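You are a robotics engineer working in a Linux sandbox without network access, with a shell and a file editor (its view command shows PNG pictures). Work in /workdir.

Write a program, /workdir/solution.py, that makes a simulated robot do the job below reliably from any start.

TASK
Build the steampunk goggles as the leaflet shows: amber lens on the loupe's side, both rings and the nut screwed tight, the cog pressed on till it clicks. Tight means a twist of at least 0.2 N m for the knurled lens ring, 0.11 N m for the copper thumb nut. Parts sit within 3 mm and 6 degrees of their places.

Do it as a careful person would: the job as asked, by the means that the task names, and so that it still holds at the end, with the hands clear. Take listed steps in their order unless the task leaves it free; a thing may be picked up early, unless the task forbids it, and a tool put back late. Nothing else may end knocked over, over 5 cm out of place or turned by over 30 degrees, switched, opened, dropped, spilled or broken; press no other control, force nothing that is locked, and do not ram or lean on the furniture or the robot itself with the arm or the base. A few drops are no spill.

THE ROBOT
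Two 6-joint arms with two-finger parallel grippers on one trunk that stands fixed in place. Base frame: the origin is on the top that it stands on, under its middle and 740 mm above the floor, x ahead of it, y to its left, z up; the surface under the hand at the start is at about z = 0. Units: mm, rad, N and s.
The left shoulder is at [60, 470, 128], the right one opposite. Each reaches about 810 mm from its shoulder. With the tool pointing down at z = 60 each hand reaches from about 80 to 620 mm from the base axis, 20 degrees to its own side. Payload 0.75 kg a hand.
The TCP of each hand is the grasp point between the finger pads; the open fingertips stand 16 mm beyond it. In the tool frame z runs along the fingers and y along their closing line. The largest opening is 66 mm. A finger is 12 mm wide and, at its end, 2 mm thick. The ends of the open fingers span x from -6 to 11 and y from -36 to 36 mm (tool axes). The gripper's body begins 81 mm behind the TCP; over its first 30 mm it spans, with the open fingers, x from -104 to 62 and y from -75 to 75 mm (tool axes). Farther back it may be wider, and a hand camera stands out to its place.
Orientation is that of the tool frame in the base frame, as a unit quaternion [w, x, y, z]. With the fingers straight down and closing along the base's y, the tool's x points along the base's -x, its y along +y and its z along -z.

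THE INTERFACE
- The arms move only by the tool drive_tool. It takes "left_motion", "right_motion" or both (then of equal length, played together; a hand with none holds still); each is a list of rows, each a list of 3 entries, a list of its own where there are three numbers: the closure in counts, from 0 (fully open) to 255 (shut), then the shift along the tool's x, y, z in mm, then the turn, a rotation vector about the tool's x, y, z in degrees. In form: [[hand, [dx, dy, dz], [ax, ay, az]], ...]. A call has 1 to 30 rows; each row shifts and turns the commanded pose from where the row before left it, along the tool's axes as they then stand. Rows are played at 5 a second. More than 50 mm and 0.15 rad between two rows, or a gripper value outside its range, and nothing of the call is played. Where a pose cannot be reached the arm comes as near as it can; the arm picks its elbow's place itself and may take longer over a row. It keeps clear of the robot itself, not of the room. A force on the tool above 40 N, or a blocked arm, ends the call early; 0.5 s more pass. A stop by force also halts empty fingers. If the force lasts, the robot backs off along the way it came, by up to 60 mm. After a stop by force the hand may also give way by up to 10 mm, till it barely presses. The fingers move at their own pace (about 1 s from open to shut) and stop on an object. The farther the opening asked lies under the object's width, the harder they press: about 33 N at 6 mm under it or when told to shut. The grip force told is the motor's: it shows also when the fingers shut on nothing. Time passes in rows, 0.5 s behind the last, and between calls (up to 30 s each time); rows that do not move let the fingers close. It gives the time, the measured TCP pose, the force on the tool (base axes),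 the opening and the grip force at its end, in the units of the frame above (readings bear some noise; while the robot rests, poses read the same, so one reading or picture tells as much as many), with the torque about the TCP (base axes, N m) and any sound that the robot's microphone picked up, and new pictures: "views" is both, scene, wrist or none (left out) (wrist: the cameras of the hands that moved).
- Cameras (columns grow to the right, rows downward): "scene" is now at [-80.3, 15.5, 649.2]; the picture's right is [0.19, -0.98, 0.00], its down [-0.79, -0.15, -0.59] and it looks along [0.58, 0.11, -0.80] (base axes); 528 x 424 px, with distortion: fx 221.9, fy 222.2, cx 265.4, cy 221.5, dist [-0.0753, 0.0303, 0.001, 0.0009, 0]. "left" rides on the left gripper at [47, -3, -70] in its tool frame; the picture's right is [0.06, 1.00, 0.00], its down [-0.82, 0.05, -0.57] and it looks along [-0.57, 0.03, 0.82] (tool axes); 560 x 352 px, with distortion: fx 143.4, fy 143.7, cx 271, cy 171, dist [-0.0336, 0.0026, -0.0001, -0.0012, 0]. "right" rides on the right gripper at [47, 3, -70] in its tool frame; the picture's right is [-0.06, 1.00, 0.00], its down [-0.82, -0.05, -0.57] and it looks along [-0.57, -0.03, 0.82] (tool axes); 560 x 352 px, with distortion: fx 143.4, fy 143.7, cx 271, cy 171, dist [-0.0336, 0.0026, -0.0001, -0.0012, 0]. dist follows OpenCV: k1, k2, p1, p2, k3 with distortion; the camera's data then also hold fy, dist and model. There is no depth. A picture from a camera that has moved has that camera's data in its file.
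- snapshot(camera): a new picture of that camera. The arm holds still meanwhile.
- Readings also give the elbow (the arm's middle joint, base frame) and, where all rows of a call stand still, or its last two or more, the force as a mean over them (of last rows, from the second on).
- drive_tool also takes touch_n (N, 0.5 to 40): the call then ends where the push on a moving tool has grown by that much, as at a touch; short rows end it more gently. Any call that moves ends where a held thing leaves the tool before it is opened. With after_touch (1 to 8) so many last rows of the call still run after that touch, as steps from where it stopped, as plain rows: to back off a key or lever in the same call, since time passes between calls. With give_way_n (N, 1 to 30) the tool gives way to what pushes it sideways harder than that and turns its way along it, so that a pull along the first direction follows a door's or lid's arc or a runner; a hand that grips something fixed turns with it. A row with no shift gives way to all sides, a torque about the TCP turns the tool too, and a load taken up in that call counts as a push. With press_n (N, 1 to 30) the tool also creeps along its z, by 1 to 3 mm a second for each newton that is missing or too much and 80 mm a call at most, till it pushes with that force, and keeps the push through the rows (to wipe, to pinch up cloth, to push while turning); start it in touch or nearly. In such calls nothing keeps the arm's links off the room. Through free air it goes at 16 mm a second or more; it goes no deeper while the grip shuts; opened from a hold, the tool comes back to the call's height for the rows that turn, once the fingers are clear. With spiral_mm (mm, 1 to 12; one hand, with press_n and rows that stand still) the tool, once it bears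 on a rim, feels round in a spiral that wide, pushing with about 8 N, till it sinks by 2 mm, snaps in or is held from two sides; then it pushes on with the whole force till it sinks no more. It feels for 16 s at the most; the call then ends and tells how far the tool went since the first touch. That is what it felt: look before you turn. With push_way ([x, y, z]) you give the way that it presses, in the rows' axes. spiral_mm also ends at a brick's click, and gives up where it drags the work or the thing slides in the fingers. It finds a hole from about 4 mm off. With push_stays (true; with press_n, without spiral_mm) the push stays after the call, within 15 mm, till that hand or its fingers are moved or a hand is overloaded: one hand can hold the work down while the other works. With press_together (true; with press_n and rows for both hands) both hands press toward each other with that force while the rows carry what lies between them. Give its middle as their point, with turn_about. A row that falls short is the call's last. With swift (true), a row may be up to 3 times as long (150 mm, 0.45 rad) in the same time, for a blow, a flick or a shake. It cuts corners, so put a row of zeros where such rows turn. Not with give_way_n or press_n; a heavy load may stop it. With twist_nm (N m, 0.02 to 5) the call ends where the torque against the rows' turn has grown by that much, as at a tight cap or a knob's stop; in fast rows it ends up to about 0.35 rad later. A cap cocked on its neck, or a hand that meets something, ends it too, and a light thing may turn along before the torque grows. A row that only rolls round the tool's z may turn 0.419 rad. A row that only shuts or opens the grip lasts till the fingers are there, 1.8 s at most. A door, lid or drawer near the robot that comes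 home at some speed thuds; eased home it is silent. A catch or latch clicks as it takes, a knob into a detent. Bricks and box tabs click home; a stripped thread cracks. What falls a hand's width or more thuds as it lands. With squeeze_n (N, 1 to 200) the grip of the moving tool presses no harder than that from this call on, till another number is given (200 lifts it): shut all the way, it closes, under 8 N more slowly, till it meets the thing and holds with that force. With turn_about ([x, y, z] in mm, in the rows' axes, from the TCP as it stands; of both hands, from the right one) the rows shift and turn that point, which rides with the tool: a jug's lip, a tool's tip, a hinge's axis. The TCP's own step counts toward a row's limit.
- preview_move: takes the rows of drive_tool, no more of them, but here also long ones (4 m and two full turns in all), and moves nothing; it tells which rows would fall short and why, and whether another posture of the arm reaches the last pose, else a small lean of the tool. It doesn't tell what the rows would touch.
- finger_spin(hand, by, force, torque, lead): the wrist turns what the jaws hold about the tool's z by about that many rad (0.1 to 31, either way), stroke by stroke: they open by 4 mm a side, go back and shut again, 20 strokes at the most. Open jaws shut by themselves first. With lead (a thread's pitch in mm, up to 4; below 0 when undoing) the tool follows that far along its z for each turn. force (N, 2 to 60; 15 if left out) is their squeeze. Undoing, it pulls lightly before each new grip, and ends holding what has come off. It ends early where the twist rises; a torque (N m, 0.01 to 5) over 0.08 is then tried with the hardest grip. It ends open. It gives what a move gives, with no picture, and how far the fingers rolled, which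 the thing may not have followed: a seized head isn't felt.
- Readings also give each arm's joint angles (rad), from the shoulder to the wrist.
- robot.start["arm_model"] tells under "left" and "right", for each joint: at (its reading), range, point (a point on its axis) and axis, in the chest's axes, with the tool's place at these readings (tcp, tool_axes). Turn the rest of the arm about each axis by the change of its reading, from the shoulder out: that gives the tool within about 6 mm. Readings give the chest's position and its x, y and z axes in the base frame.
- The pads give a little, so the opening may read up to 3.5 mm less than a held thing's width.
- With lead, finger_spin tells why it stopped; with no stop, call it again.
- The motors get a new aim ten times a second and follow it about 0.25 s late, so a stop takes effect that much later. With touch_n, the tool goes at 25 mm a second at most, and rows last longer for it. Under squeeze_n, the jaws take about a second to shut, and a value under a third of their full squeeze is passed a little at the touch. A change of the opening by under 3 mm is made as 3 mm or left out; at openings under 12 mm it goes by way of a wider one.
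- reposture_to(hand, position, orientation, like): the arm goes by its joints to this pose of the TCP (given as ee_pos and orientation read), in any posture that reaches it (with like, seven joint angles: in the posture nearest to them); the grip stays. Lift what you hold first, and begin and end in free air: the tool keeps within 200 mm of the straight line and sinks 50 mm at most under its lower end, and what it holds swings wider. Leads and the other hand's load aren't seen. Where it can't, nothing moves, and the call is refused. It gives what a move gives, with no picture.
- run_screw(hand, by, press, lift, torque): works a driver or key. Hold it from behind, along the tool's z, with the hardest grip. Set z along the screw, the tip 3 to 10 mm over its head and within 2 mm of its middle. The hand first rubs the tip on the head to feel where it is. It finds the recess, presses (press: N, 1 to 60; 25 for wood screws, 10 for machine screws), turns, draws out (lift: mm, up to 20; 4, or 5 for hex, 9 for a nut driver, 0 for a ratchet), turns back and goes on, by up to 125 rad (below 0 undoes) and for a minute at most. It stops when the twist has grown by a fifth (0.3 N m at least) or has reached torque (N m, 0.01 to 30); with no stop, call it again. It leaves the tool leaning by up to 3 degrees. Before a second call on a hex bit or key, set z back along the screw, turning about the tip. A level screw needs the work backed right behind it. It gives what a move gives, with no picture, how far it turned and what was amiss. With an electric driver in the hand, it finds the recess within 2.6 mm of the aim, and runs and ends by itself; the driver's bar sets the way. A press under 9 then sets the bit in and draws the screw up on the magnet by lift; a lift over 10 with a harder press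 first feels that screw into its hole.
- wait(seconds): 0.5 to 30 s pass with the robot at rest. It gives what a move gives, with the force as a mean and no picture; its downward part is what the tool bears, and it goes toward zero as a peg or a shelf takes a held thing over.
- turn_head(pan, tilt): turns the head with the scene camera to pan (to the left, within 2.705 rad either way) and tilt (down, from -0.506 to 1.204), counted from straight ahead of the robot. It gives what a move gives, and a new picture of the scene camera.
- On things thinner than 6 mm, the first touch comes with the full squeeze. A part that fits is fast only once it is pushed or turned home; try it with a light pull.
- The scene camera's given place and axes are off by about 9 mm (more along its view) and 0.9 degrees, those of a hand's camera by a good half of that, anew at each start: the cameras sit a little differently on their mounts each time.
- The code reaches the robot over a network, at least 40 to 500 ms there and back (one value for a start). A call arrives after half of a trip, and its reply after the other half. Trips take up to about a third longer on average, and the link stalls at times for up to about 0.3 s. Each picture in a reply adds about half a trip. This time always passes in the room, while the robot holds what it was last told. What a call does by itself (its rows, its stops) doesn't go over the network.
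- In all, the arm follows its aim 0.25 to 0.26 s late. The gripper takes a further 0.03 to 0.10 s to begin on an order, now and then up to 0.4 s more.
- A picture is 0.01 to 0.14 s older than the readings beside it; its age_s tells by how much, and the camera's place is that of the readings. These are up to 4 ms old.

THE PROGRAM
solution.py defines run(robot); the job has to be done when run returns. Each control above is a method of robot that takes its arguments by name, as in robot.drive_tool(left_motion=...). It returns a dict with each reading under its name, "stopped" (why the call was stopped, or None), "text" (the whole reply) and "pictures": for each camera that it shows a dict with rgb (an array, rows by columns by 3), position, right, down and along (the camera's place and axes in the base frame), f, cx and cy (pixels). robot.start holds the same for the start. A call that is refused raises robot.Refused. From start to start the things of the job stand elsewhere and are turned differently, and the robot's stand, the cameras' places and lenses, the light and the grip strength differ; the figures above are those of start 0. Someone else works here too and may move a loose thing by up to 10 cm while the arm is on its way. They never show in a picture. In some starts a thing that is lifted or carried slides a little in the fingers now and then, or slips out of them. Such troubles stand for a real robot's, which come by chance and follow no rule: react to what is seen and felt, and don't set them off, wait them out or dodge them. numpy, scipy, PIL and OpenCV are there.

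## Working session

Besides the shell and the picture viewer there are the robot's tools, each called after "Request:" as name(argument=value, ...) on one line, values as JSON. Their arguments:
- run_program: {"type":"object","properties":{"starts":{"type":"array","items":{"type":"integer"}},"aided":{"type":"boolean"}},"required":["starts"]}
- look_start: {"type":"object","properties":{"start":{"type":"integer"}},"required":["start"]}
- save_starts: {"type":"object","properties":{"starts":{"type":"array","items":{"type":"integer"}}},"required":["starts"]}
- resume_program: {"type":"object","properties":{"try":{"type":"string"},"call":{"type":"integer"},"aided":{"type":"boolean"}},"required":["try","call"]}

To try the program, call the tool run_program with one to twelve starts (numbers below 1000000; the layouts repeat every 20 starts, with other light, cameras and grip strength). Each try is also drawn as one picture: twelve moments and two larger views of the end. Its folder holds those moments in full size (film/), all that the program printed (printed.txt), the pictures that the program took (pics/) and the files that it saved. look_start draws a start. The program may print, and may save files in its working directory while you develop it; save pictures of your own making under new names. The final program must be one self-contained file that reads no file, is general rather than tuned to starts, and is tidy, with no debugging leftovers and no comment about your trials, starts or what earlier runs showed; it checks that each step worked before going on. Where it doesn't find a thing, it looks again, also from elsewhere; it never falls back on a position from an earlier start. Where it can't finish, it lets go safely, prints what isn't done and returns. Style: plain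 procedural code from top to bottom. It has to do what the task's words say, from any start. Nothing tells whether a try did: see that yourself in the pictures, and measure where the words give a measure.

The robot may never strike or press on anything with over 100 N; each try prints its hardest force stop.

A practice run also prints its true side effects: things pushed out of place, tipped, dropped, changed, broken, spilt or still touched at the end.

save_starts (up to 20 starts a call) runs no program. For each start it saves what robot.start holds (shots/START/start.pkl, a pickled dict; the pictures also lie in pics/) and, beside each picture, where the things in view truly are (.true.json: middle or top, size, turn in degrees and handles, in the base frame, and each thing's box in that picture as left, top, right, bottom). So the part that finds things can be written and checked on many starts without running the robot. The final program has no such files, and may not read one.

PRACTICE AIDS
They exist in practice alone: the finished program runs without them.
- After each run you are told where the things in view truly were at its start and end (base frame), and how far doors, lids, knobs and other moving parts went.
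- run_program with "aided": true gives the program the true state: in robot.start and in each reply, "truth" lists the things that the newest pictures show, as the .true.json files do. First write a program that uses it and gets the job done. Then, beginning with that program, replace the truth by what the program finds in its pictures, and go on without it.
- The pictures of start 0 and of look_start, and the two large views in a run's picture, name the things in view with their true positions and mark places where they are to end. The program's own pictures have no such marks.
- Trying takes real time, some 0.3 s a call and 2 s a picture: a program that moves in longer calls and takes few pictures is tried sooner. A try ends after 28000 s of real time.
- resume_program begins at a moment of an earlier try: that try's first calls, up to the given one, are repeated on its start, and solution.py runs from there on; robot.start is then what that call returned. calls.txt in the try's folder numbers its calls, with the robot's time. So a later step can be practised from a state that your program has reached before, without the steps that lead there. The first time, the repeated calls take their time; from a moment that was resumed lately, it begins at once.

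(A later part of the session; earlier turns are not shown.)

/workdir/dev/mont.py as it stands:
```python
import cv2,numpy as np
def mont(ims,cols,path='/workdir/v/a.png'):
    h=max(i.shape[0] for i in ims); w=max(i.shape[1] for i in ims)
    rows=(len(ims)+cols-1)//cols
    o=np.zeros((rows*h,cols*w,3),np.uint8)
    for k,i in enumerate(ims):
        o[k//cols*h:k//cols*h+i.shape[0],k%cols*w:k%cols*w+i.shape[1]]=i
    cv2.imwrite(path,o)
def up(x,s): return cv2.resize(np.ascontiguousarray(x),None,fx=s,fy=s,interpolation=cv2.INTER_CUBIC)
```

```bash
cd /workdir && cat dev/dig.sh && for r in 142 147; do echo == $r; grep -nE 'DROP|TROUBLE|FOUND|TRUTH|rummaged|PLAN|DRAG' runs/032_start$r/debug.txt | cut -c1-260; done
```

```text
#!/bin/bash
# dig.sh RUN from_s to_s [width]
awk -v a=$2 -v b=$3 '{t=$1+0; if (t>=a && t<=b) print}' runs/$1/debug.txt | grep -v "^[0-9]*s     " | sed -e 's/  */ /g; s/\[ /[/g; s/ \]/]/g' | cut -c1-${4:-230}
== 142
43:84s FOUND {'fra': (219, 31, 10, 0), 'amb': (154, 215, 9, 0), 'gre': (371, -29, 0, 0), 'fir': (308, 261, 9, 0), 'sec': (170, 296, 9, 0), 'spa': (282, -28, 9, 0), 'lou': (178, -171, 9, 0), 'nut': (337, -204, 0, 0), 'cog': (128, -186, 9, 7)}
44:84s TRUTH [('gle frame', [220.0, 25.0, 38.0], 0)]
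45:84s PLAN amber lens left 1.0 seat 0.0
57:162s PLAN green lens right 1.4 seat 0.0
61:193s DROP green lens 15 [230.88  66.4   91.64]
63:199s TROUBLE staged drop
112:317s  rummaged green lens [230.08  66.35] [217.64  72.96  36.23] 4 0.75
113:317s FOUND {'fra': (218, 31, 10, 0), 'fir': (308, 261, 9, 0), 'sec': (170, 296, 9, 0), 'spa': (282, -28, 9, 0), 'lou': (178, -171, 9, 0), 'nut': (337, -204, 0, 0), 'cog': (129, -187, 10, 21)}
114:317s TRUTH [('gle frame', [219.0, 26.0, 38.0], 0)]
115:317s PLAN first ring left 0.2 seat 0.0
130:377s PLAN second ring left 0.1 seat 0.0
172:744s PLAN spacer right 0.1 seat 0.0
176:766s DROP spacer 10 [234.87 -42.12 110.77]
178:771s TROUBLE staged drop
210:887s  rummaged spacer [234.72 -44.72] [211.82 -40.63  13.57] 2 0.39
221:887s  rummaged spacer [108. 380.] [138.98 397.65   3.87] 28 0.28
232:887s  rummaged spacer [ 136. -404.] [ 124.71 -385.96    2.29] 28 0.34
243:887s  rummaged spacer [ 118. -386.] [ 124.93 -386.57    2.15] 28 0.34
254:887s  rummaged spacer [158. 428.] [149.16 412.3    2.43] 29 0.33
255:887s  rummaged spacer [   0. -374.] [   0. -374.    0.] 0 0.0
256:887s FOUND {'fra': (213, 36, 10, 0), 'spa': None, 'lou': (178, -171, 9, 0), 'nut': (337, -205, 0, 0), 'cog': (127, -187, 9, 0)}
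257:887s TRUTH [('gle frame', [215.0, 31.0, 38.0], 0), ('pe spacer', [254.0, -45.0, 16.0], 90)]
258:887s TROUBLE the spacer is not found
294:1032s  rummaged spacer [234.72 -44.72] [227.51 -48.16  23.41] 3 0.41
306:1056s  rummaged spacer [246. -48.] [227.43 -48.22  21.73] 7 0.4
317:1056s  rummaged spacer [ 148. -520.] [ 157.68 -507.3     4.57] 83 0.36
328:1056s  rummaged spacer [   0. -376.] [   8.09 -351.8    -0.87] 18 0.17
339:1056s  rummaged spacer [  0. 388.] [  5.51 382.12   0.24] 16 0.34
340:1056s FOUND {'fra': (213, 36, 10, 0), 'spa': None, 'lou': (178, -172, 9, 0), 'nut': (336, -205, 0, 0), 'cog': (126, -187, 9, 0)}
341:1056s TRUTH [('gle frame', [215.0, 31.0, 38.0], 0), ('pe spacer', [254.0, -45.0, 16.0], 90)]
342:1056s TROUBLE the spacer is not found
373:1191s  rummaged spacer [234.72 -44.72] [226.48 -53.89  20.7 ] 87 0.39
384:1191s  rummaged spacer [ 138. -406.] [ 127.32 -390.38    1.92] 28 0.33
395:1191s  rummaged spacer [ 120. -388.] [ 127.63 -385.9     3.68] 28 0.3
406:1191s  rummaged spacer [ 154. -426.] [ 156.3  -416.14    2.82] 24 0.3
417:1191s  rummaged spacer [158. 426.] [145.48 409.95   2.07] 25 0.34
418:1191s  rummaged spacer [   0. -374.] [   0. -374.    0.] 0 0.0
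419:1191s FOUND {'fra': (214, 36, 10, 0), 'spa': None, 'lou': (178, -171, 9, 0), 'nut': (337, -205, 0, 0), 'cog': (128, -187, 10, 7)}
420:1191s TRUTH [('gle frame', [215.0, 31.0, 38.0], 0), ('pe spacer', [254.0, -45.0, 16.0], 90)]
421:1191s TROUBLE the spacer is not found
454:1326s  rummaged spacer [234.72 -44.72] [226.91 -47.33  21.91] 12 0.38
465:1326s  rummaged spacer [ 154. -508.] [ 155.67 -468.43    7.  ] 85 0.26
476:1326s  rummaged spacer [  56. -366.] [  55.45 -365.39   -0.02] 23 0.29
488:1353s  rummaged spacer [246. -48.] [222.28 -30.2   23.62] 88 0.39
499:1353s  rummaged spacer [   0. -374.] [  20.6  -360.48    2.45] 29 0.29
510:1353s  rummaged spacer [156. 424.] [143.64 395.56   6.14] 20 0.46
511:1353s FOUND {'fra': (213, 36, 10, 0), 'spa': (144, 396, 6, 20), 'lou': (178, -172, 9, 0), 'nut': (337, -205, 0, 0), 'cog': (128, -186, 7, 4)}
512:1353s TRUTH [('gle frame', [215.0, 31.0, 38.0], 0), ('pe spacer', [254.0, -45.0, 16.0], 90)]
513:1353s DRAG spacer left 42.6 [154.46 390.74  44.75] [184.77 373.24  44.75] 0.6
514:1377s TROUBLE the left hand was held up: out of reach
544:1467s  rummaged spacer [140.52 398.79] [143.63 400.04   4.56] 30 0.29
555:1467s  rummaged spacer [ 138. -406.] [ 153.6  -427.78    5.38] 19 0.27
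566:1467s  rummaged spacer [ 120. -388.] [ 153.14 -419.14    3.  ] 30 0.18
577:1467s  rummaged spacer [106. 380.] [ 92.43 371.13   2.64] 28 0.3
588:1467s  rummaged spacer [158. 426.] [144.05 403.66   3.38] 28 0.3
589:1467s  rummaged spacer [   0. -374.] [   0. -374.    0.] 0 0.0
590:1467s FOUND {'fra': (214, 36, 10, 0), 'spa': None, 'lou': (178, -171, 9, 0), 'nut': (337, -205, 0, 0), 'cog': (127, -187, 9, 0)}
591:1467s TRUTH [('gle frame', [215.0, 31.0, 38.0], 0), ('pe spacer', [254.0, -45.0, 16.0], 90)]
592:1467s TROUBLE the spacer is not found
627:1572s  rummaged spacer [140.52 398.79] [137.08 399.39   5.54] 80 0.36
639:1602s  rummaged spacer [246. -48.] [227.55 -47.83  23.29] 5 0.34
650:1602s  rummaged spacer [ 154. -508.] [ 113.13 -512.73   14.76] 84 0.24
651:1602s  rummaged spacer [   0. -376.] [   0. -376.    0.] 0 0.0
652:1602s FOUND {'fra': (213, 36, 10, 0), 'spa': None, 'lou': (178, -172, 9, 0), 'nut': (336, -205, 0, 0), 'cog': (127, -186, 10, 6)}
653:1602s TRUTH [('gle frame', [215.0, 31.0, 38.0], 0), ('pe spacer', [254.0, -45.0, 16.0], 90)]
654:1602s TROUBLE the spacer is not found
== 147
45:67s FOUND {'fra': (362, -45, 9, 0), 'amb': (155, 133, 5, 14), 'gre': (293, 186, 9, 0), 'fir': (279, 276, 10, 18), 'sec': (164, 266, 6, 11), 'spa': (388, 109, 0, 0), 'lou': (214, -286, 9, 0), 'nut': (395, -267, 0, 0), 'cog': (208, -60, 9, 0)}
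46:67s TRUTH [('gle frame', [358.0, -35.0, 37.0], 0)]
47:67s PLAN frame right 5.1 [254.  12.  10.] 0.0
56:126s PLAN amber lens left 4.1 seat 0.4
60:152s DROP amber lens 81 [233.05  40.31  96.35]
62:156s TROUBLE staged drop
110:254s  rummaged amber lens [228.1   34.06] [255.13  50.45  37.62] 3 0.4
121:254s  rummaged amber lens [106.   8.] [105.13   7.57  -0.33] 1 0.67
122:254s FOUND {'fra': (255, 13, 10, 0), 'amb': (105, 8, 0, 0), 'gre': (293, 186, 9, 0), 'fir': (279, 276, 10, 18), 'sec': (164, 266, 6, 11), 'spa': (388, 108, 0, 0), 'lou': (214, -286, 9, 0), 'nut': (395, -267, 0, 0), 'cog': (204, -58, 9, 0)}
123:254s TRUTH [('gle frame', [252.0, 23.0, 38.0], 0), ('ggle lens', [102.0, 19.0, 5.0], 0)]
124:254s PLAN amber lens left 4.8 seat 0.4
136:304s PLAN green lens left 0.9 seat 0.0
151:346s PLAN first ring left 0.8 seat 0.0
165:397s PLAN second ring left 0.5 seat 0.0
207:664s PLAN spacer left 0.7 seat 0.0
221:715s PLAN loupe right 0.6 seat 0.0
225:742s DROP loupe 60 [ 255.56 -123.96   98.56]
227:746s TROUBLE staged drop
262:848s  rummaged loupe [243.52 -98.13] [ 250.47 -129.69   14.59] 1 0.76
263:848s FOUND {'fra': (256, 13, 10, 0), 'lou': (250, -130, 15, 0), 'nut': (395, -266, 0, 0), 'cog': (208, -60, 9, 0)}
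264:848s TRUTH [('gle frame', [253.0, 23.0, 38.0], 0), ('ing loupe', [240.0, -93.0, 18.0], 0)]
265:848s PLAN loupe right 0.2 seat 0.0
277:900s PLAN nut right 0.1 seat 0.01
281:920s DROP nut 45 [ 289.74 -113.19  101.9 ]
283:924s TROUBLE staged drop
313:1016s  rummaged nut [ 288.82 -113.07] [ 289.65 -113.76   11.39] 7 0.75
314:1016s FOUND {'fra': (256, 13, 10, 0), 'nut': (289, -114, 10, 0), 'cog': (204, -57, 9, 0)}
315:1016s TRUTH [('gle frame', [253.0, 23.0, 38.0], 0), ('thumb nut', [285.0, -104.0, 17.0], 0)]
316:1016s PLAN nut right 0.0 seat 0.0
408:1452s PLAN cog right 0.9 seat 0.0
412:1475s DROP cog 15 [260.99  -2.28  98.46]
414:1478s TROUBLE staged drop
438:1571s  rummaged cog [260.44  -5.72] [245.65 -13.79  58.39] 79 0.33
451:1571s  rummaged cog [152. 426.] [160.37 401.51   4.07] 22 0.21
464:1604s  rummaged cog [224.  72.] [233.82  42.01  52.18] 102 -0.04
477:1627s  rummaged cog [232. 102.] [230.1   60.81  21.75] 81 0.16
490:1627s  rummaged cog [160. 412.] [160.4  401.73   4.36] 27 0.11
503:1627s  rummaged cog [166. 466.] [163.58 475.9    9.77] 106 0.27
504:1627s FOUND {'fra': (253, 18, 10, 0), 'cog': None}
505:1627s TRUTH [('gle frame', [251.0, 28.0, 38.0], 0), (' brow cog', [305.0, 24.0, 18.0], 120)]
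506:1627s TROUBLE the cog is not found
532:1733s  rummaged cog [260.44  -5.72] [249.39  -3.69  60.05] 100 0.1
545:1733s  rummaged cog [ 598. -106.] [584.46 -97.06   7.21] 38 0.09
558:1733s  rummaged cog [598. -80.] [573.64 -79.63   8.13] 68 0.11
571:1733s  rummaged cog [ 566. -214.] [ 533.77 -176.27    5.91] 36 0.22
584:1733s  rummaged cog [598. -90.] [567.18 -92.33  10.6 ] 67 0.12
597:1733s  rummaged cog [ 598. -230.] [ 583.48 -183.86   11.45] 132 0.06
598:1733s FOUND {'fra': (253, 18, 10, 0), 'cog': None}
599:1733s TRUTH [('gle frame', [251.0, 28.0, 38.0], 0), (' brow cog', [305.0, 24.0, 18.0], 120)]
600:1733s TROUBLE the cog is not found
626:1860s  rummaged cog [260.44  -5.72] [251.49 -13.85  54.85] 94 0.0
639:1860s  rummaged cog [152. 424.] [155.42 397.37   3.04] 18 0.21
652:1892s  rummaged cog [234. 102.] [227.23  86.07  17.47] 161 -0.02
665:1904s  rummaged cog [160. 356.] [160.1  399.92   4.5 ] 23 0.21
678:1904s  rummaged cog [160. 412.] [159.64 400.51   5.15] 30 0.1
691:1904s  rummaged cog [166. 458.] [164.01 462.76   9.69] 109 0.28
692:1904s FOUND {'fra': (253, 18, 10, 0), 'cog': None}
693:1904s TRUTH [('gle frame', [251.0, 28.0, 38.0], 0), (' brow cog', [305.0, 24.0, 18.0], 120)]
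694:1904s TROUBLE the cog is not found
720:2008s  rummaged cog [260.44  -5.72] [247.03 -14.74  56.33] 70 0.35
733:2008s  rummaged cog [152. 424.] [155.7  418.77  -2.48] 12 0.26
746:2008s  rummaged cog [154. 518.] [145.12 520.04   6.96] 22 0.2
759:2043s  rummaged cog [234. 104.] [227.01  88.23  18.57] 166 0.05
772:2043s  rummaged cog [  0. 370.] [ 20.25 356.51   8.48] 130 0.01
785:2070s  rummaged cog [ 340. -350.] [ 338.32 -344.5    19.16] 98 0.05
786:2070s FOUND {'fra': (253, 18, 10, 0), 'cog': None}
787:2070s TRUTH [('gle frame', [251.0, 28.0, 38.0], 0), (' brow cog', [305.0, 24.0, 18.0], 120)]
788:2070s TROUBLE the cog is not found
810:2158s  rummaged cog [260.44  -5.72] [267.15  14.82  27.51] 18 0.22
823:2158s  rummaged cog [ 582. -220.] [ 571.4  -189.14   10.61] 84 0.11
836:2158s  rummaged cog [152. 424.] [157.43 418.17  -1.26] 16 0.25
849:2192s  rummaged cog [224.  72.] [217.61  53.64  18.67] 95 0.15
862:2192s  rummaged cog [160. 412.] [161.28 401.05   4.72] 23 0.21
863:2192s FOUND {'fra': (253, 18, 10, 0), 'cog': None}
864:2192s TRUTH [('gle frame', [251.0, 28.0, 38.0], 0), (' brow cog', [305.0, 24.0, 18.0], 120)]
865:2192s TROUBLE the cog is not found
891:2290s  rummaged cog [260.44  -5.72] [246.6  -13.99  56.18] 79 0.31
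904:2290s  rummaged cog [152. 424.] [159.11 400.78   3.73] 24 0.21
917:2290s  rummaged cog [154. 518.] [153.13 504.51   6.72] 46 0.21
930:2320s  rummaged cog [250. 494.] [249.99 465.21   9.6 ] 100 -0.01
943:2320s  rummaged cog [ 58. 354.] [ 82.04 347.85   3.28] 21 -0.19
956:2320s  rummaged cog [166. 462.] [154.81 499.76  -1.46] 13 0.23
957:2320s FOUND {'fra': (253, 18, 10, 0), 'cog': None}
958:2320s TRUTH [('gle frame', [251.0, 28.0, 38.0], 0), (' brow cog', [305.0, 24.0, 18.0], 120)]
959:2320s TROUBLE the cog is not found
```

```bash
cd /workdir && for r in 149 150 146 144; do echo == $r; grep -nE 'DROP|TROUBLE|TRUTH|rummaged|PLAN|DRAG' runs/032_start$r/debug.txt | cut -c1-220; done
```

```text
== 149
43:69s TRUTH [('gle frame', [192.0, -67.0, 38.0], 0)]
44:69s PLAN frame right 5.6 [215.  12.  10.] 0.0
51:116s PLAN amber lens left 2.8 seat 0.2
63:167s PLAN green lens left 1.0 seat 0.0
67:185s DROP green lens 15 [211.97  61.14  96.05]
69:189s TROUBLE staged drop
116:292s  rummaged green lens [212.31  62.67] [207.77  49.86  39.74] 5 0.82
118:292s TRUTH [('gle frame', [220.0, 21.0, 38.0], 0), ('ggle lens', [211.0, 60.0, 45.0], 0)]
119:292s PLAN green lens left 1.1 seat 0.0
132:334s PLAN first ring left 0.6 seat 0.0
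147:377s PLAN second ring left 3.6 seat 0.4
182:657s PLAN spacer right 0.1 seat 0.0
194:716s PLAN loupe right 0.6 seat 0.0
198:736s DROP loupe 111 [ 198.54 -170.31   97.17]
200:740s TROUBLE staged drop
231:841s  rummaged loupe [ 192.91 -143.21] [ 198.25 -170.88   11.24] 3 0.81
233:841s TRUTH [('gle frame', [218.0, 26.0, 38.0], 0), ('ing loupe', [196.0, -134.0, 14.0], 0)]
234:841s PLAN loupe right 0.2 seat 0.0
248:897s PLAN nut right 0.1 seat 0.0
252:921s DROP nut 30 [222.75 -91.82 103.11]
254:924s TROUBLE staged drop
282:1020s  rummaged nut [222.13 -90.38] [207.67 -67.76  58.12] 26 -0.07
295:1042s  rummaged nut [246.  -4.] [241.4   -7.23  12.96] 15 0.48
308:1070s  rummaged nut [ 248. -462.] [ 268.59 -482.26    8.55] 72 -0.23
321:1093s  rummaged nut [ 212. -352.] [ 249.75 -346.05   17.36] 112 -0.06
334:1117s  rummaged nut [ 254. -348.] [ 254.21 -347.93   18.44] 99 -0.05
336:1117s TRUTH [('gle frame', [218.0, 26.0, 38.0], 0), ('thumb nut', [247.0, 6.0, 20.0], 90)]
337:1117s DRAG nut right 16.6 [240.09  -8.42  45.38] [240.09 -43.42  45.38] 0.0
384:1263s  rummaged nut [240.09  -5.92] [241.95  -7.12  13.2 ] 19 0.55
397:1263s  rummaged nut [ 502. -322.] [ 453.09 -307.46   -1.84] 4 -0.09
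410:1263s  rummaged nut [ 476. -318.] [ 453.5  -299.     17.38] 104 -0.05
411:1292s TRUTH [('gle frame', [216.0, 24.0, 38.0], 0), ('thumb nut', [247.0, 5.0, 20.0], 90)]
412:1292s TROUBLE the right hand was held up: stopped in row 9 (right hand): the force on the tool passed its limit at 42 N (the readings are from after the stop); the commanded pose is now the measured one
440:1378s  rummaged nut [240.35  -5.55] [249.66  -3.27  20.2 ] 90 0.54
453:1404s  rummaged nut [ 256. -352.] [ 250.09 -345.54    8.16] 90 -0.05
466:1427s  rummaged nut [ 284. -438.] [ 272.46 -427.8     8.41] 80 -0.23
479:1427s  rummaged nut [  0. 364.] [ 25.86 342.71   0.8 ] 14 -0.03
481:1427s TRUTH [('gle frame', [216.0, 24.0, 38.0], 0), ('thumb nut', [247.0, 5.0, 20.0], 90)]
482:1427s DRAG nut right 15.4 [242.84  -7.35  47.3 ] [242.84 -42.35  47.3 ] 0.0
524:1571s  rummaged nut [242.84  -4.85] [243.19 -14.6   10.3 ] 10 0.58
537:1594s  rummaged nut [244. -12.] [243.01 -14.59  10.3 ] 9 0.54
550:1622s  rummaged nut [ 300. -520.] [ 301.94 -525.89    9.38] 75 -0.2
551:1640s TRUTH [('gle frame', [216.0, 24.0, 38.0], 0), ('thumb nut', [249.0, -3.0, 20.0], 90)]
552:1640s TROUBLE the right hand was held up: stopped in row 6 (right hand): the force on the tool passed its limit at 62 N (the readings are from after the stop); the commanded pose is now the measured one
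579:1727s  rummaged nut [242.47 -13.56] [244.66 -13.64  10.17] 12 0.53
592:1727s  rummaged nut [156. 410.] [151.5  399.36   0.27] 25 -0.07
605:1761s  rummaged nut [ 248. -462.] [ 270.22 -468.11    9.05] 84 -0.19
618:1784s  rummaged nut [ 254. -348.] [ 252.88 -345.73   15.26] 106 -0.08
620:1784s TRUTH [('gle frame', [216.0, 24.0, 38.0], 0), ('thumb nut', [249.0, -3.0, 20.0], 90)]
621:1784s PLAN nut right 1.7 seat 0.0
624:1813s TROUBLE the fingers missed the nut
660:1913s  rummaged nut [241.05 -12.4 ] [244.83 -13.5   11.15] 16 0.54
673:1913s  rummaged nut [ 502. -336.] [ 474.06 -331.57    4.96] 74 -0.19
686:1913s  rummaged nut [ 550. -340.] [ 514.93 -314.92    8.51] 79 -0.3
687:1913s  rummaged nut [  0. 364.] [  0. 364.   0.] 0 0.0
689:1913s TRUTH [('gle frame', [216.0, 25.0, 38.0], 0), ('thumb nut', [249.0, -2.0, 20.0], 90)]
690:1913s PLAN nut right 4.2 seat 0.4
693:1956s TROUBLE the fingers missed the nut
720:2050s  rummaged nut [242.95 -12.56] [243.57 -12.15  11.99] 18 0.55
733:2079s  rummaged nut [ 246. -500.] [ 260.01 -509.01    8.29] 76 -0.18
746:2102s  rummaged nut [ 256. -352.] [ 250.77 -346.19   16.65] 101 -0.07
759:2102s  rummaged nut [  0. 364.] [ 23.43 344.99   0.14] 14 -0.04
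761:2102s TRUTH [('gle frame', [216.0, 25.0, 38.0], 0), ('thumb nut', [248.0, 0.0, 20.0], 90)]
762:2102s PLAN nut right 7.1 seat 0.6
765:2136s TROUBLE the fingers missed the nut
794:2233s  rummaged nut [241.99 -11.75] [243.95 -12.16  12.83] 17 0.55
795:2251s TRUTH [('gle frame', [216.0, 25.0, 38.0], 0), ('thumb nut', [248.0, 1.0, 20.0], 90)]
796:2251s TROUBLE the right hand was held up: stopped in row 8 (right hand): the force on the tool passed its limit at 43 N (the readings are from after the stop); the commanded pose is now the measured one
== 150
50:75s TRUTH [('gle frame', [314.0, 50.0, 38.0], 0)]
51:75s PLAN frame left 4.7 [254.  -4.  10.] 0.0
60:119s PLAN amber lens left 1.1 seat 0.0
64:140s DROP amber lens 30 [262.43 -17.45  93.7 ]
66:144s TROUBLE staged drop
116:244s  rummaged amber lens [261.84 -16.71] [266.43 -44.54  39.28] 9 0.63
118:244s TRUTH [('gle frame', [248.0, 2.0, 38.0], 0), ('ggle lens', [259.0, -38.0, 44.0], 130)]
119:244s PLAN amber lens right 1.4 seat 0.0
122:267s TROUBLE the fingers missed the amber lens
172:371s  rummaged amber lens [265.4 -42.7] [265.3  -38.19  38.07] 4 0.67
174:371s TRUTH [('gle frame', [246.0, 12.0, 38.0], 0), ('ggle lens', [258.0, -32.0, 43.0], 153)]
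175:371s PLAN amber lens right 1.9 seat 0.0
178:388s TROUBLE the fingers missed the amber lens
235:495s  rummaged amber lens [265.25 -38.93] [266.   -38.39  36.92] 5 0.72
237:495s TRUTH [('gle frame', [245.0, 12.0, 38.0], 0), ('ggle lens', [258.0, -32.0, 43.0], 154)]
238:495s PLAN amber lens right 1.9 seat 0.0
241:510s TROUBLE the fingers missed the amber lens
293:615s  rummaged amber lens [265.64 -38.89] [264.31 -12.43  38.83] 9 0.73
295:615s TRUTH [('gle frame', [240.0, 31.0, 38.0], 0)]
296:615s PLAN green lens right 1.8 seat 0.0
300:640s DROP green lens 199 [ 339.88 -106.51  104.19]
302:644s TROUBLE staged drop
348:742s  rummaged green lens [ 340.29 -105.45] [ 342.37 -107.62    9.96] 2 0.88
350:742s TRUTH [('gle frame', [240.0, 31.0, 38.0], 0), ('ggle lens', [336.0, -100.0, 14.0], 2)]
351:742s PLAN green lens right 1.6 seat 0.0
368:789s PLAN first ring left 0.8 seat 0.0
382:838s PLAN second ring left 1.3 seat 0.2
420:1094s PLAN spacer right 0.3 seat 0.0
432:1144s PLAN loupe right 0.6 seat 0.0
436:1164s DROP loupe 183 [ 252.95 -211.81   96.94]
438:1167s TROUBLE staged drop
466:1267s  rummaged loupe [ 233.79 -194.99] [ 260.76 -220.      9.93] 1 0.77
468:1267s TRUTH [('gle frame', [237.0, 31.0, 38.0], 0), ('ing loupe', [235.0, -196.0, 13.0], 0)]
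469:1267s PLAN loupe right 0.7 seat 0.0
483:1324s PLAN nut right 0.1 seat 0.01
487:1344s DROP nut 0 [292.88 -44.05 101.73]
489:1347s TROUBLE staged drop
517:1436s  rummaged nut [291.06 -45.06] [291.36 -44.02  63.24] 3 0.68
519:1436s TRUTH [('gle frame', [237.0, 31.0, 38.0], 0), ('thumb nut', [285.0, -39.0, 70.0], 0)]
520:1436s PLAN nut right 0.2 seat 0.0
592:1848s PLAN cog right 1.0 seat 0.0
== 146
46:66s TRUTH [('gle frame', [299.0, -80.0, 38.0], 0)]
47:66s PLAN frame right 4.3 [241.  12.  10.] 0.0
54:112s PLAN amber lens left 1.0 seat 0.0
58:133s DROP amber lens 0 [233.28 -28.3   95.93]
60:136s TROUBLE staged drop
107:230s  rummaged amber lens [231.93 -25.48] [233.13 -25.59  37.42] 6 0.64
109:230s TRUTH [('gle frame', [239.0, 15.0, 38.0], 0)]
110:230s PLAN green lens left 0.9 seat 0.0
125:281s PLAN first ring left 0.8 seat 0.0
140:325s PLAN second ring left 0.7 seat 0.0
185:590s PLAN spacer right 0.1 seat 0.0
189:611s DROP spacer 15 [249.68 -79.54 113.73]
191:615s TROUBLE staged drop
230:711s  rummaged spacer [249.56 -79.74] [249.54 -80.87  10.49] 0 0.5
241:711s  rummaged spacer [ 122. -390.] [ 114.18 -377.7     1.12] 27 0.24
252:711s  rummaged spacer [ 140. -408.] [ 139.8  -399.16    2.75] 29 0.31
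263:711s  rummaged spacer [142. 404.] [134.87 397.     2.24] 30 0.4
274:742s  rummaged spacer [260.  -4.] [253.92  -0.32  12.27] 2 0.35
276:742s TRUTH [('gle frame', [236.0, 20.0, 38.0], 0), ('pe spacer', [246.0, -79.0, 23.0], 0)]
277:742s PLAN spacer right 0.2 seat 0.0
289:797s PLAN loupe right 0.9 seat 0.0
291:806s TROUBLE the loupe is not where it was
316:875s TRUTH [('gle frame', [236.0, 19.0, 38.0], 0)]
317:875s PLAN loupe right 0.8 seat 0.0
321:904s DROP loupe 45 [ 244.99 -103.37   97.95]
323:908s TROUBLE staged drop
355:1004s  rummaged loupe [239.66 -76.46] [242.1  -74.3   28.25] 19 0.46
366:1004s  rummaged loupe [ 138. -158.] [ 155.16 -151.29    2.66] 50 0.29
377:1004s  rummaged loupe [ 144. -132.] [ 155.38 -147.02    0.73] 51 0.23
388:1047s  rummaged loupe [ 166. -164.] [ 164.74 -147.57    4.75] 73 0.33
399:1077s  rummaged loupe [294. -84.] [ 302.21 -110.39   11.45] 3 0.89
401:1077s TRUTH [('gle frame', [236.0, 19.0, 38.0], 0), ('ing loupe', [290.0, -82.0, 14.0], 0)]
402:1077s PLAN loupe right 0.2 seat 0.0
406:1105s TROUBLE the right hand was held up: stopped in row 1 (right hand): the held thing left the tool; the commanded pose is now the measured one
435:1202s  rummaged loupe [296.44 -83.5 ] [ 303.16 -114.4    11.3 ] 6 0.87
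437:1202s TRUTH [('gle frame', [236.0, 19.0, 38.0], 0), ('ing loupe', [294.0, -85.0, 14.0], 0)]
438:1202s PLAN loupe right 1.1 seat 0.0
452:1258s PLAN nut right 0.1 seat 0.0
512:1561s PLAN cog right 0.5 seat 0.0
514:1567s TROUBLE the cog is not where it was
535:1639s TRUTH [('gle frame', [236.0, 25.0, 38.0], 0)]
536:1639s PLAN cog right 1.2 seat 0.0
540:1675s DROP cog 60 [228.52 -33.04  97.56]
542:1679s TROUBLE staged drop
566:1767s  rummaged cog [226.6 -34.2] [226.72 -35.33  58.13] 8 0.6
579:1767s  rummaged cog [152. 518.] [163.55 472.01  10.34] 74 0.31
592:1767s  rummaged cog [148. 428.] [151.91 423.01  -1.57] 20 0.36
605:1767s  rummaged cog [172.   8.] [215.83 -15.24  54.81] 83 0.35
618:1767s  rummaged cog [ 56. -78.] [ 54.44 -74.63  10.8 ] 136 0.04
631:1767s  rummaged cog [ 32. 102.] [ 37.26 108.7    7.27] 60 -0.02
633:1767s TRUTH [('gle frame', [236.0, 25.0, 38.0], 0), (' brow cog', [225.0, -33.0, 64.0], 7)]
634:1767s PLAN cog right 0.8 seat 0.0
== 144
44:67s TRUTH [('gle frame', [315.0, -21.0, 38.0], 0)]
45:67s PLAN frame right 4.8 [267.  44.  10.] 0.0
52:122s PLAN amber lens left 1.8 seat 0.01
67:170s PLAN green lens left 1.2 seat 0.0
69:179s TROUBLE the green lens is not where it was
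112:251s TRUTH [('gle frame', [264.0, 46.0, 37.0], 0)]
113:251s PLAN green lens left 1.9 seat 0.0
117:290s DROP green lens 30 [306.15  72.71  97.21]
119:294s TROUBLE staged drop
169:394s  rummaged green lens [304.43  75.88] [348.85  63.73   9.33] 2 0.79
171:394s TRUTH [('gle frame', [264.0, 46.0, 37.0], 0), ('ggle lens', [345.0, 65.0, 14.0], 180)]
172:394s PLAN green lens left 0.9 seat 0.0
189:446s PLAN first ring left 0.1 seat 0.0
204:487s PLAN second ring left 0.1 seat 0.0
208:505s DROP second ring 0 [275.83  84.76  96.27]
210:509s TROUBLE staged drop
251:605s  rummaged second ring [275.41  83.67] [274.45  84.47  37.43] 0 0.8
253:605s TRUTH [('gle frame', [262.0, 46.0, 37.0], 0), ('lens ring', [271.0, 85.0, 44.0], 0), ('lens ring', [253.0, 7.0, 44.0], 0)]
254:605s PLAN second ring left 0.1 seat 0.0
289:871s PLAN spacer right 0.1 seat 0.0
293:892s DROP spacer 0 [269.05 -30.05 113.01]
295:895s TROUBLE staged drop
332:993s  rummaged spacer [269.5  -29.74] [269.75 -31.1   24.5 ] 1 0.6
334:993s TRUTH [('gle frame', [263.0, 55.0, 37.0], 0), ('pe spacer', [266.0, -30.0, 38.0], 0)]
335:993s PLAN spacer right 0.2 seat 0.0
347:1042s PLAN loupe right 3.5 seat 0.4
359:1099s PLAN nut right 0.1 seat 0.0
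419:1406s PLAN cog right 1.1 seat 0.0
423:1428s DROP cog 45 [280.1   10.52  95.19]
425:1432s TROUBLE staged drop
449:1523s  rummaged cog [279.85   7.52] [260.     8.77  55.55] 81 0.32
462:1523s  rummaged cog [ 598. -224.] [ 576.24 -232.52    9.6 ] 83 0.25
475:1555s  rummaged cog [342. -24.] [344.88 -24.67  10.37] 8 0.62
477:1555s TRUTH [('gle frame', [264.0, 57.0, 37.0], 0), (' brow cog', [340.0, -22.0, 16.0], 0)]
478:1555s PLAN cog left 0.8 seat 0.0
```

```bash
cd /workdir && grep -n "stopped\|force" runs/032_start149/calls.txt | cut -c1-260 | head; sed -n 1,3p runs/032_start149/calls.txt | cut -c1-300; cat dev/show.py; python3 - <<'E'
import sys; sys.path.insert(0,'/workdir/dev')
from load import *
d=pickle.load(open('runs/032_start149/log.pkl','rb'))
print(d['state']['leaflet'], d['state']['board'])
for i,e in enumerate(d['log']):
    c=e['reply']['clock']
    if 1225<c<1300 or 1590<c<1645 or 2225<c: print(i,round(c),e['hand'],e['tag'],e['reply']['right_ee_pos'],e['reply']['right_orientation'],[ (t['centre'],t['yaw']) for t in e['reply'].get('truth',[]) if 'leaflet' in t['name']])
E
```

```text
1 3.4 s drive_tool
2 4.2 s reposture_to
3 6.6 s drive_tool
import sys,pickle; sys.path.insert(0,'/workdir/dev')
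from mont import *
d=pickle.load(open(sys.argv[1]+'/log.pkl','rb')); sel=sys.argv[2]; s=float(sys.argv[3]) if len(sys.argv)>3 else 1.5; cols=int(sys.argv[4]) if len(sys.argv)>4 else 4
ims=[]
for i,e in enumerate(d['log']):
    if (sel[0].isdigit() and i in eval('['+sel+']')) or (not sel[0].isdigit() and any(t in e['tag'] for t in sel.split(','))):
        im=e['picture']['rgb'][:,:,::-1]; im=up(im[40:260,130:420] if e['hand'] else im[100:320,120:410],s)
        cv2.putText(im,f"{i} {e['tag']} {e['reply']['clock']:.0f}s",(4,16),0,.5,(255,255,255),2);cv2.putText(im,f"{i} {e['tag']} {e['reply']['clock']:.0f}s",(4,16),0,.5,(0,0,0),1); ims.append(im)
mont(ims[-24:],cols)
[[   1.     -0.01    0.    497.89]
 [   0.01    1.      0.   -104.72]
 [   0.      0.      1.      0.  ]
 [   0.      0.      0.      1.  ]] [[  1.    -0.     0.   166.19]
 [  0.     1.     0.   -35.16]
 [  0.     0.     1.     0.  ]
 [  0.     0.     0.     1.  ]]
188 1226 right  [220.6, -112.1, 139.0] [0.019, -0.633, 0.762, -0.139] [([457.0, -78.0, 133.0], -85.0)]
189 1229 right  [214.7, -46.0, 131.6] [-0.099, 0.009, 0.991, 0.086] [([457.0, -78.0, 133.0], -85.0)]
190 1232 right  [232.0, -54.5, 129.2] [-0.039, 0.493, 0.863, 0.103] [([457.0, -78.0, 133.0], -85.0)]
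191 1235 right  [230.8, -2.4, 118.5] [0.099, -0.181, 0.977, 0.058] [([457.0, -78.0, 133.0], -85.0)]
192 1254 right nut round [250.8, 3.2, 106.4] [0.018, 0.256, 0.966, 0.009] [([457.0, -78.0, 133.0], -85.0)]
193 1257 right nut round [251.5, 18.6, 107.0] [0.02, -0.343, 0.939, -0.006] [([457.0, -78.0, 133.0], -85.0)]
194 1260 right nut round [237.7, 22.1, 106.1] [-0.013, 0.819, -0.573, 0.016] [([457.0, -78.0, 133.0], -85.0)]
195 1263 right nut round [229.9, 13.4, 106.6] [-0.002, 0.996, -0.085, 0.022] [([457.0, -78.0, 133.0], -85.0)]
196 1298 None  [273.1, -446.5, 226.1] [0.042, -0.001, 0.999, -0.009] [([503.0, -95.0, 133.0], -90.0)]
259 1592 right nut round [241.8, 16.5, 107.8] [-0.017, 0.82, -0.573, 0.017] [([503.0, -95.0, 133.0], -90.0)]
260 1594 right nut round [234.6, 7.2, 108.0] [-0.004, 0.996, -0.086, 0.021] [([503.0, -95.0, 133.0], -90.0)]
261 1614 right nut round [295.4, -523.3, 112.9] [0.026, 0.76, 0.649, -0.002] []
262 1617 right nut round [312.6, -517.9, 110.9] [0.017, 0.253, 0.967, -0.015] []
263 1620 right nut round [312.2, -503.8, 114.9] [0.012, -0.348, 0.937, -0.025] [([503.0, -95.0, 133.0], -90.0)]
264 1622 right nut round [299.5, -500.3, 115.0] [0.003, 0.822, -0.568, 0.031] [([503.0, -95.0, 133.0], -90.0)]
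384 2228 right nut round [253.0, 12.6, 105.7] [0.019, -0.341, 0.94, -0.005] [([503.0, -95.0, 133.0], -90.0)]
385 2231 right nut round [239.6, 16.3, 105.5] [-0.014, 0.82, -0.572, 0.015] [([503.0, -95.0, 133.0], -90.0)]
386 2233 right nut round [232.5, 7.3, 107.0] [-0.006, 0.996, -0.085, 0.021] [([503.0, -95.0, 133.0], -90.0)]
```

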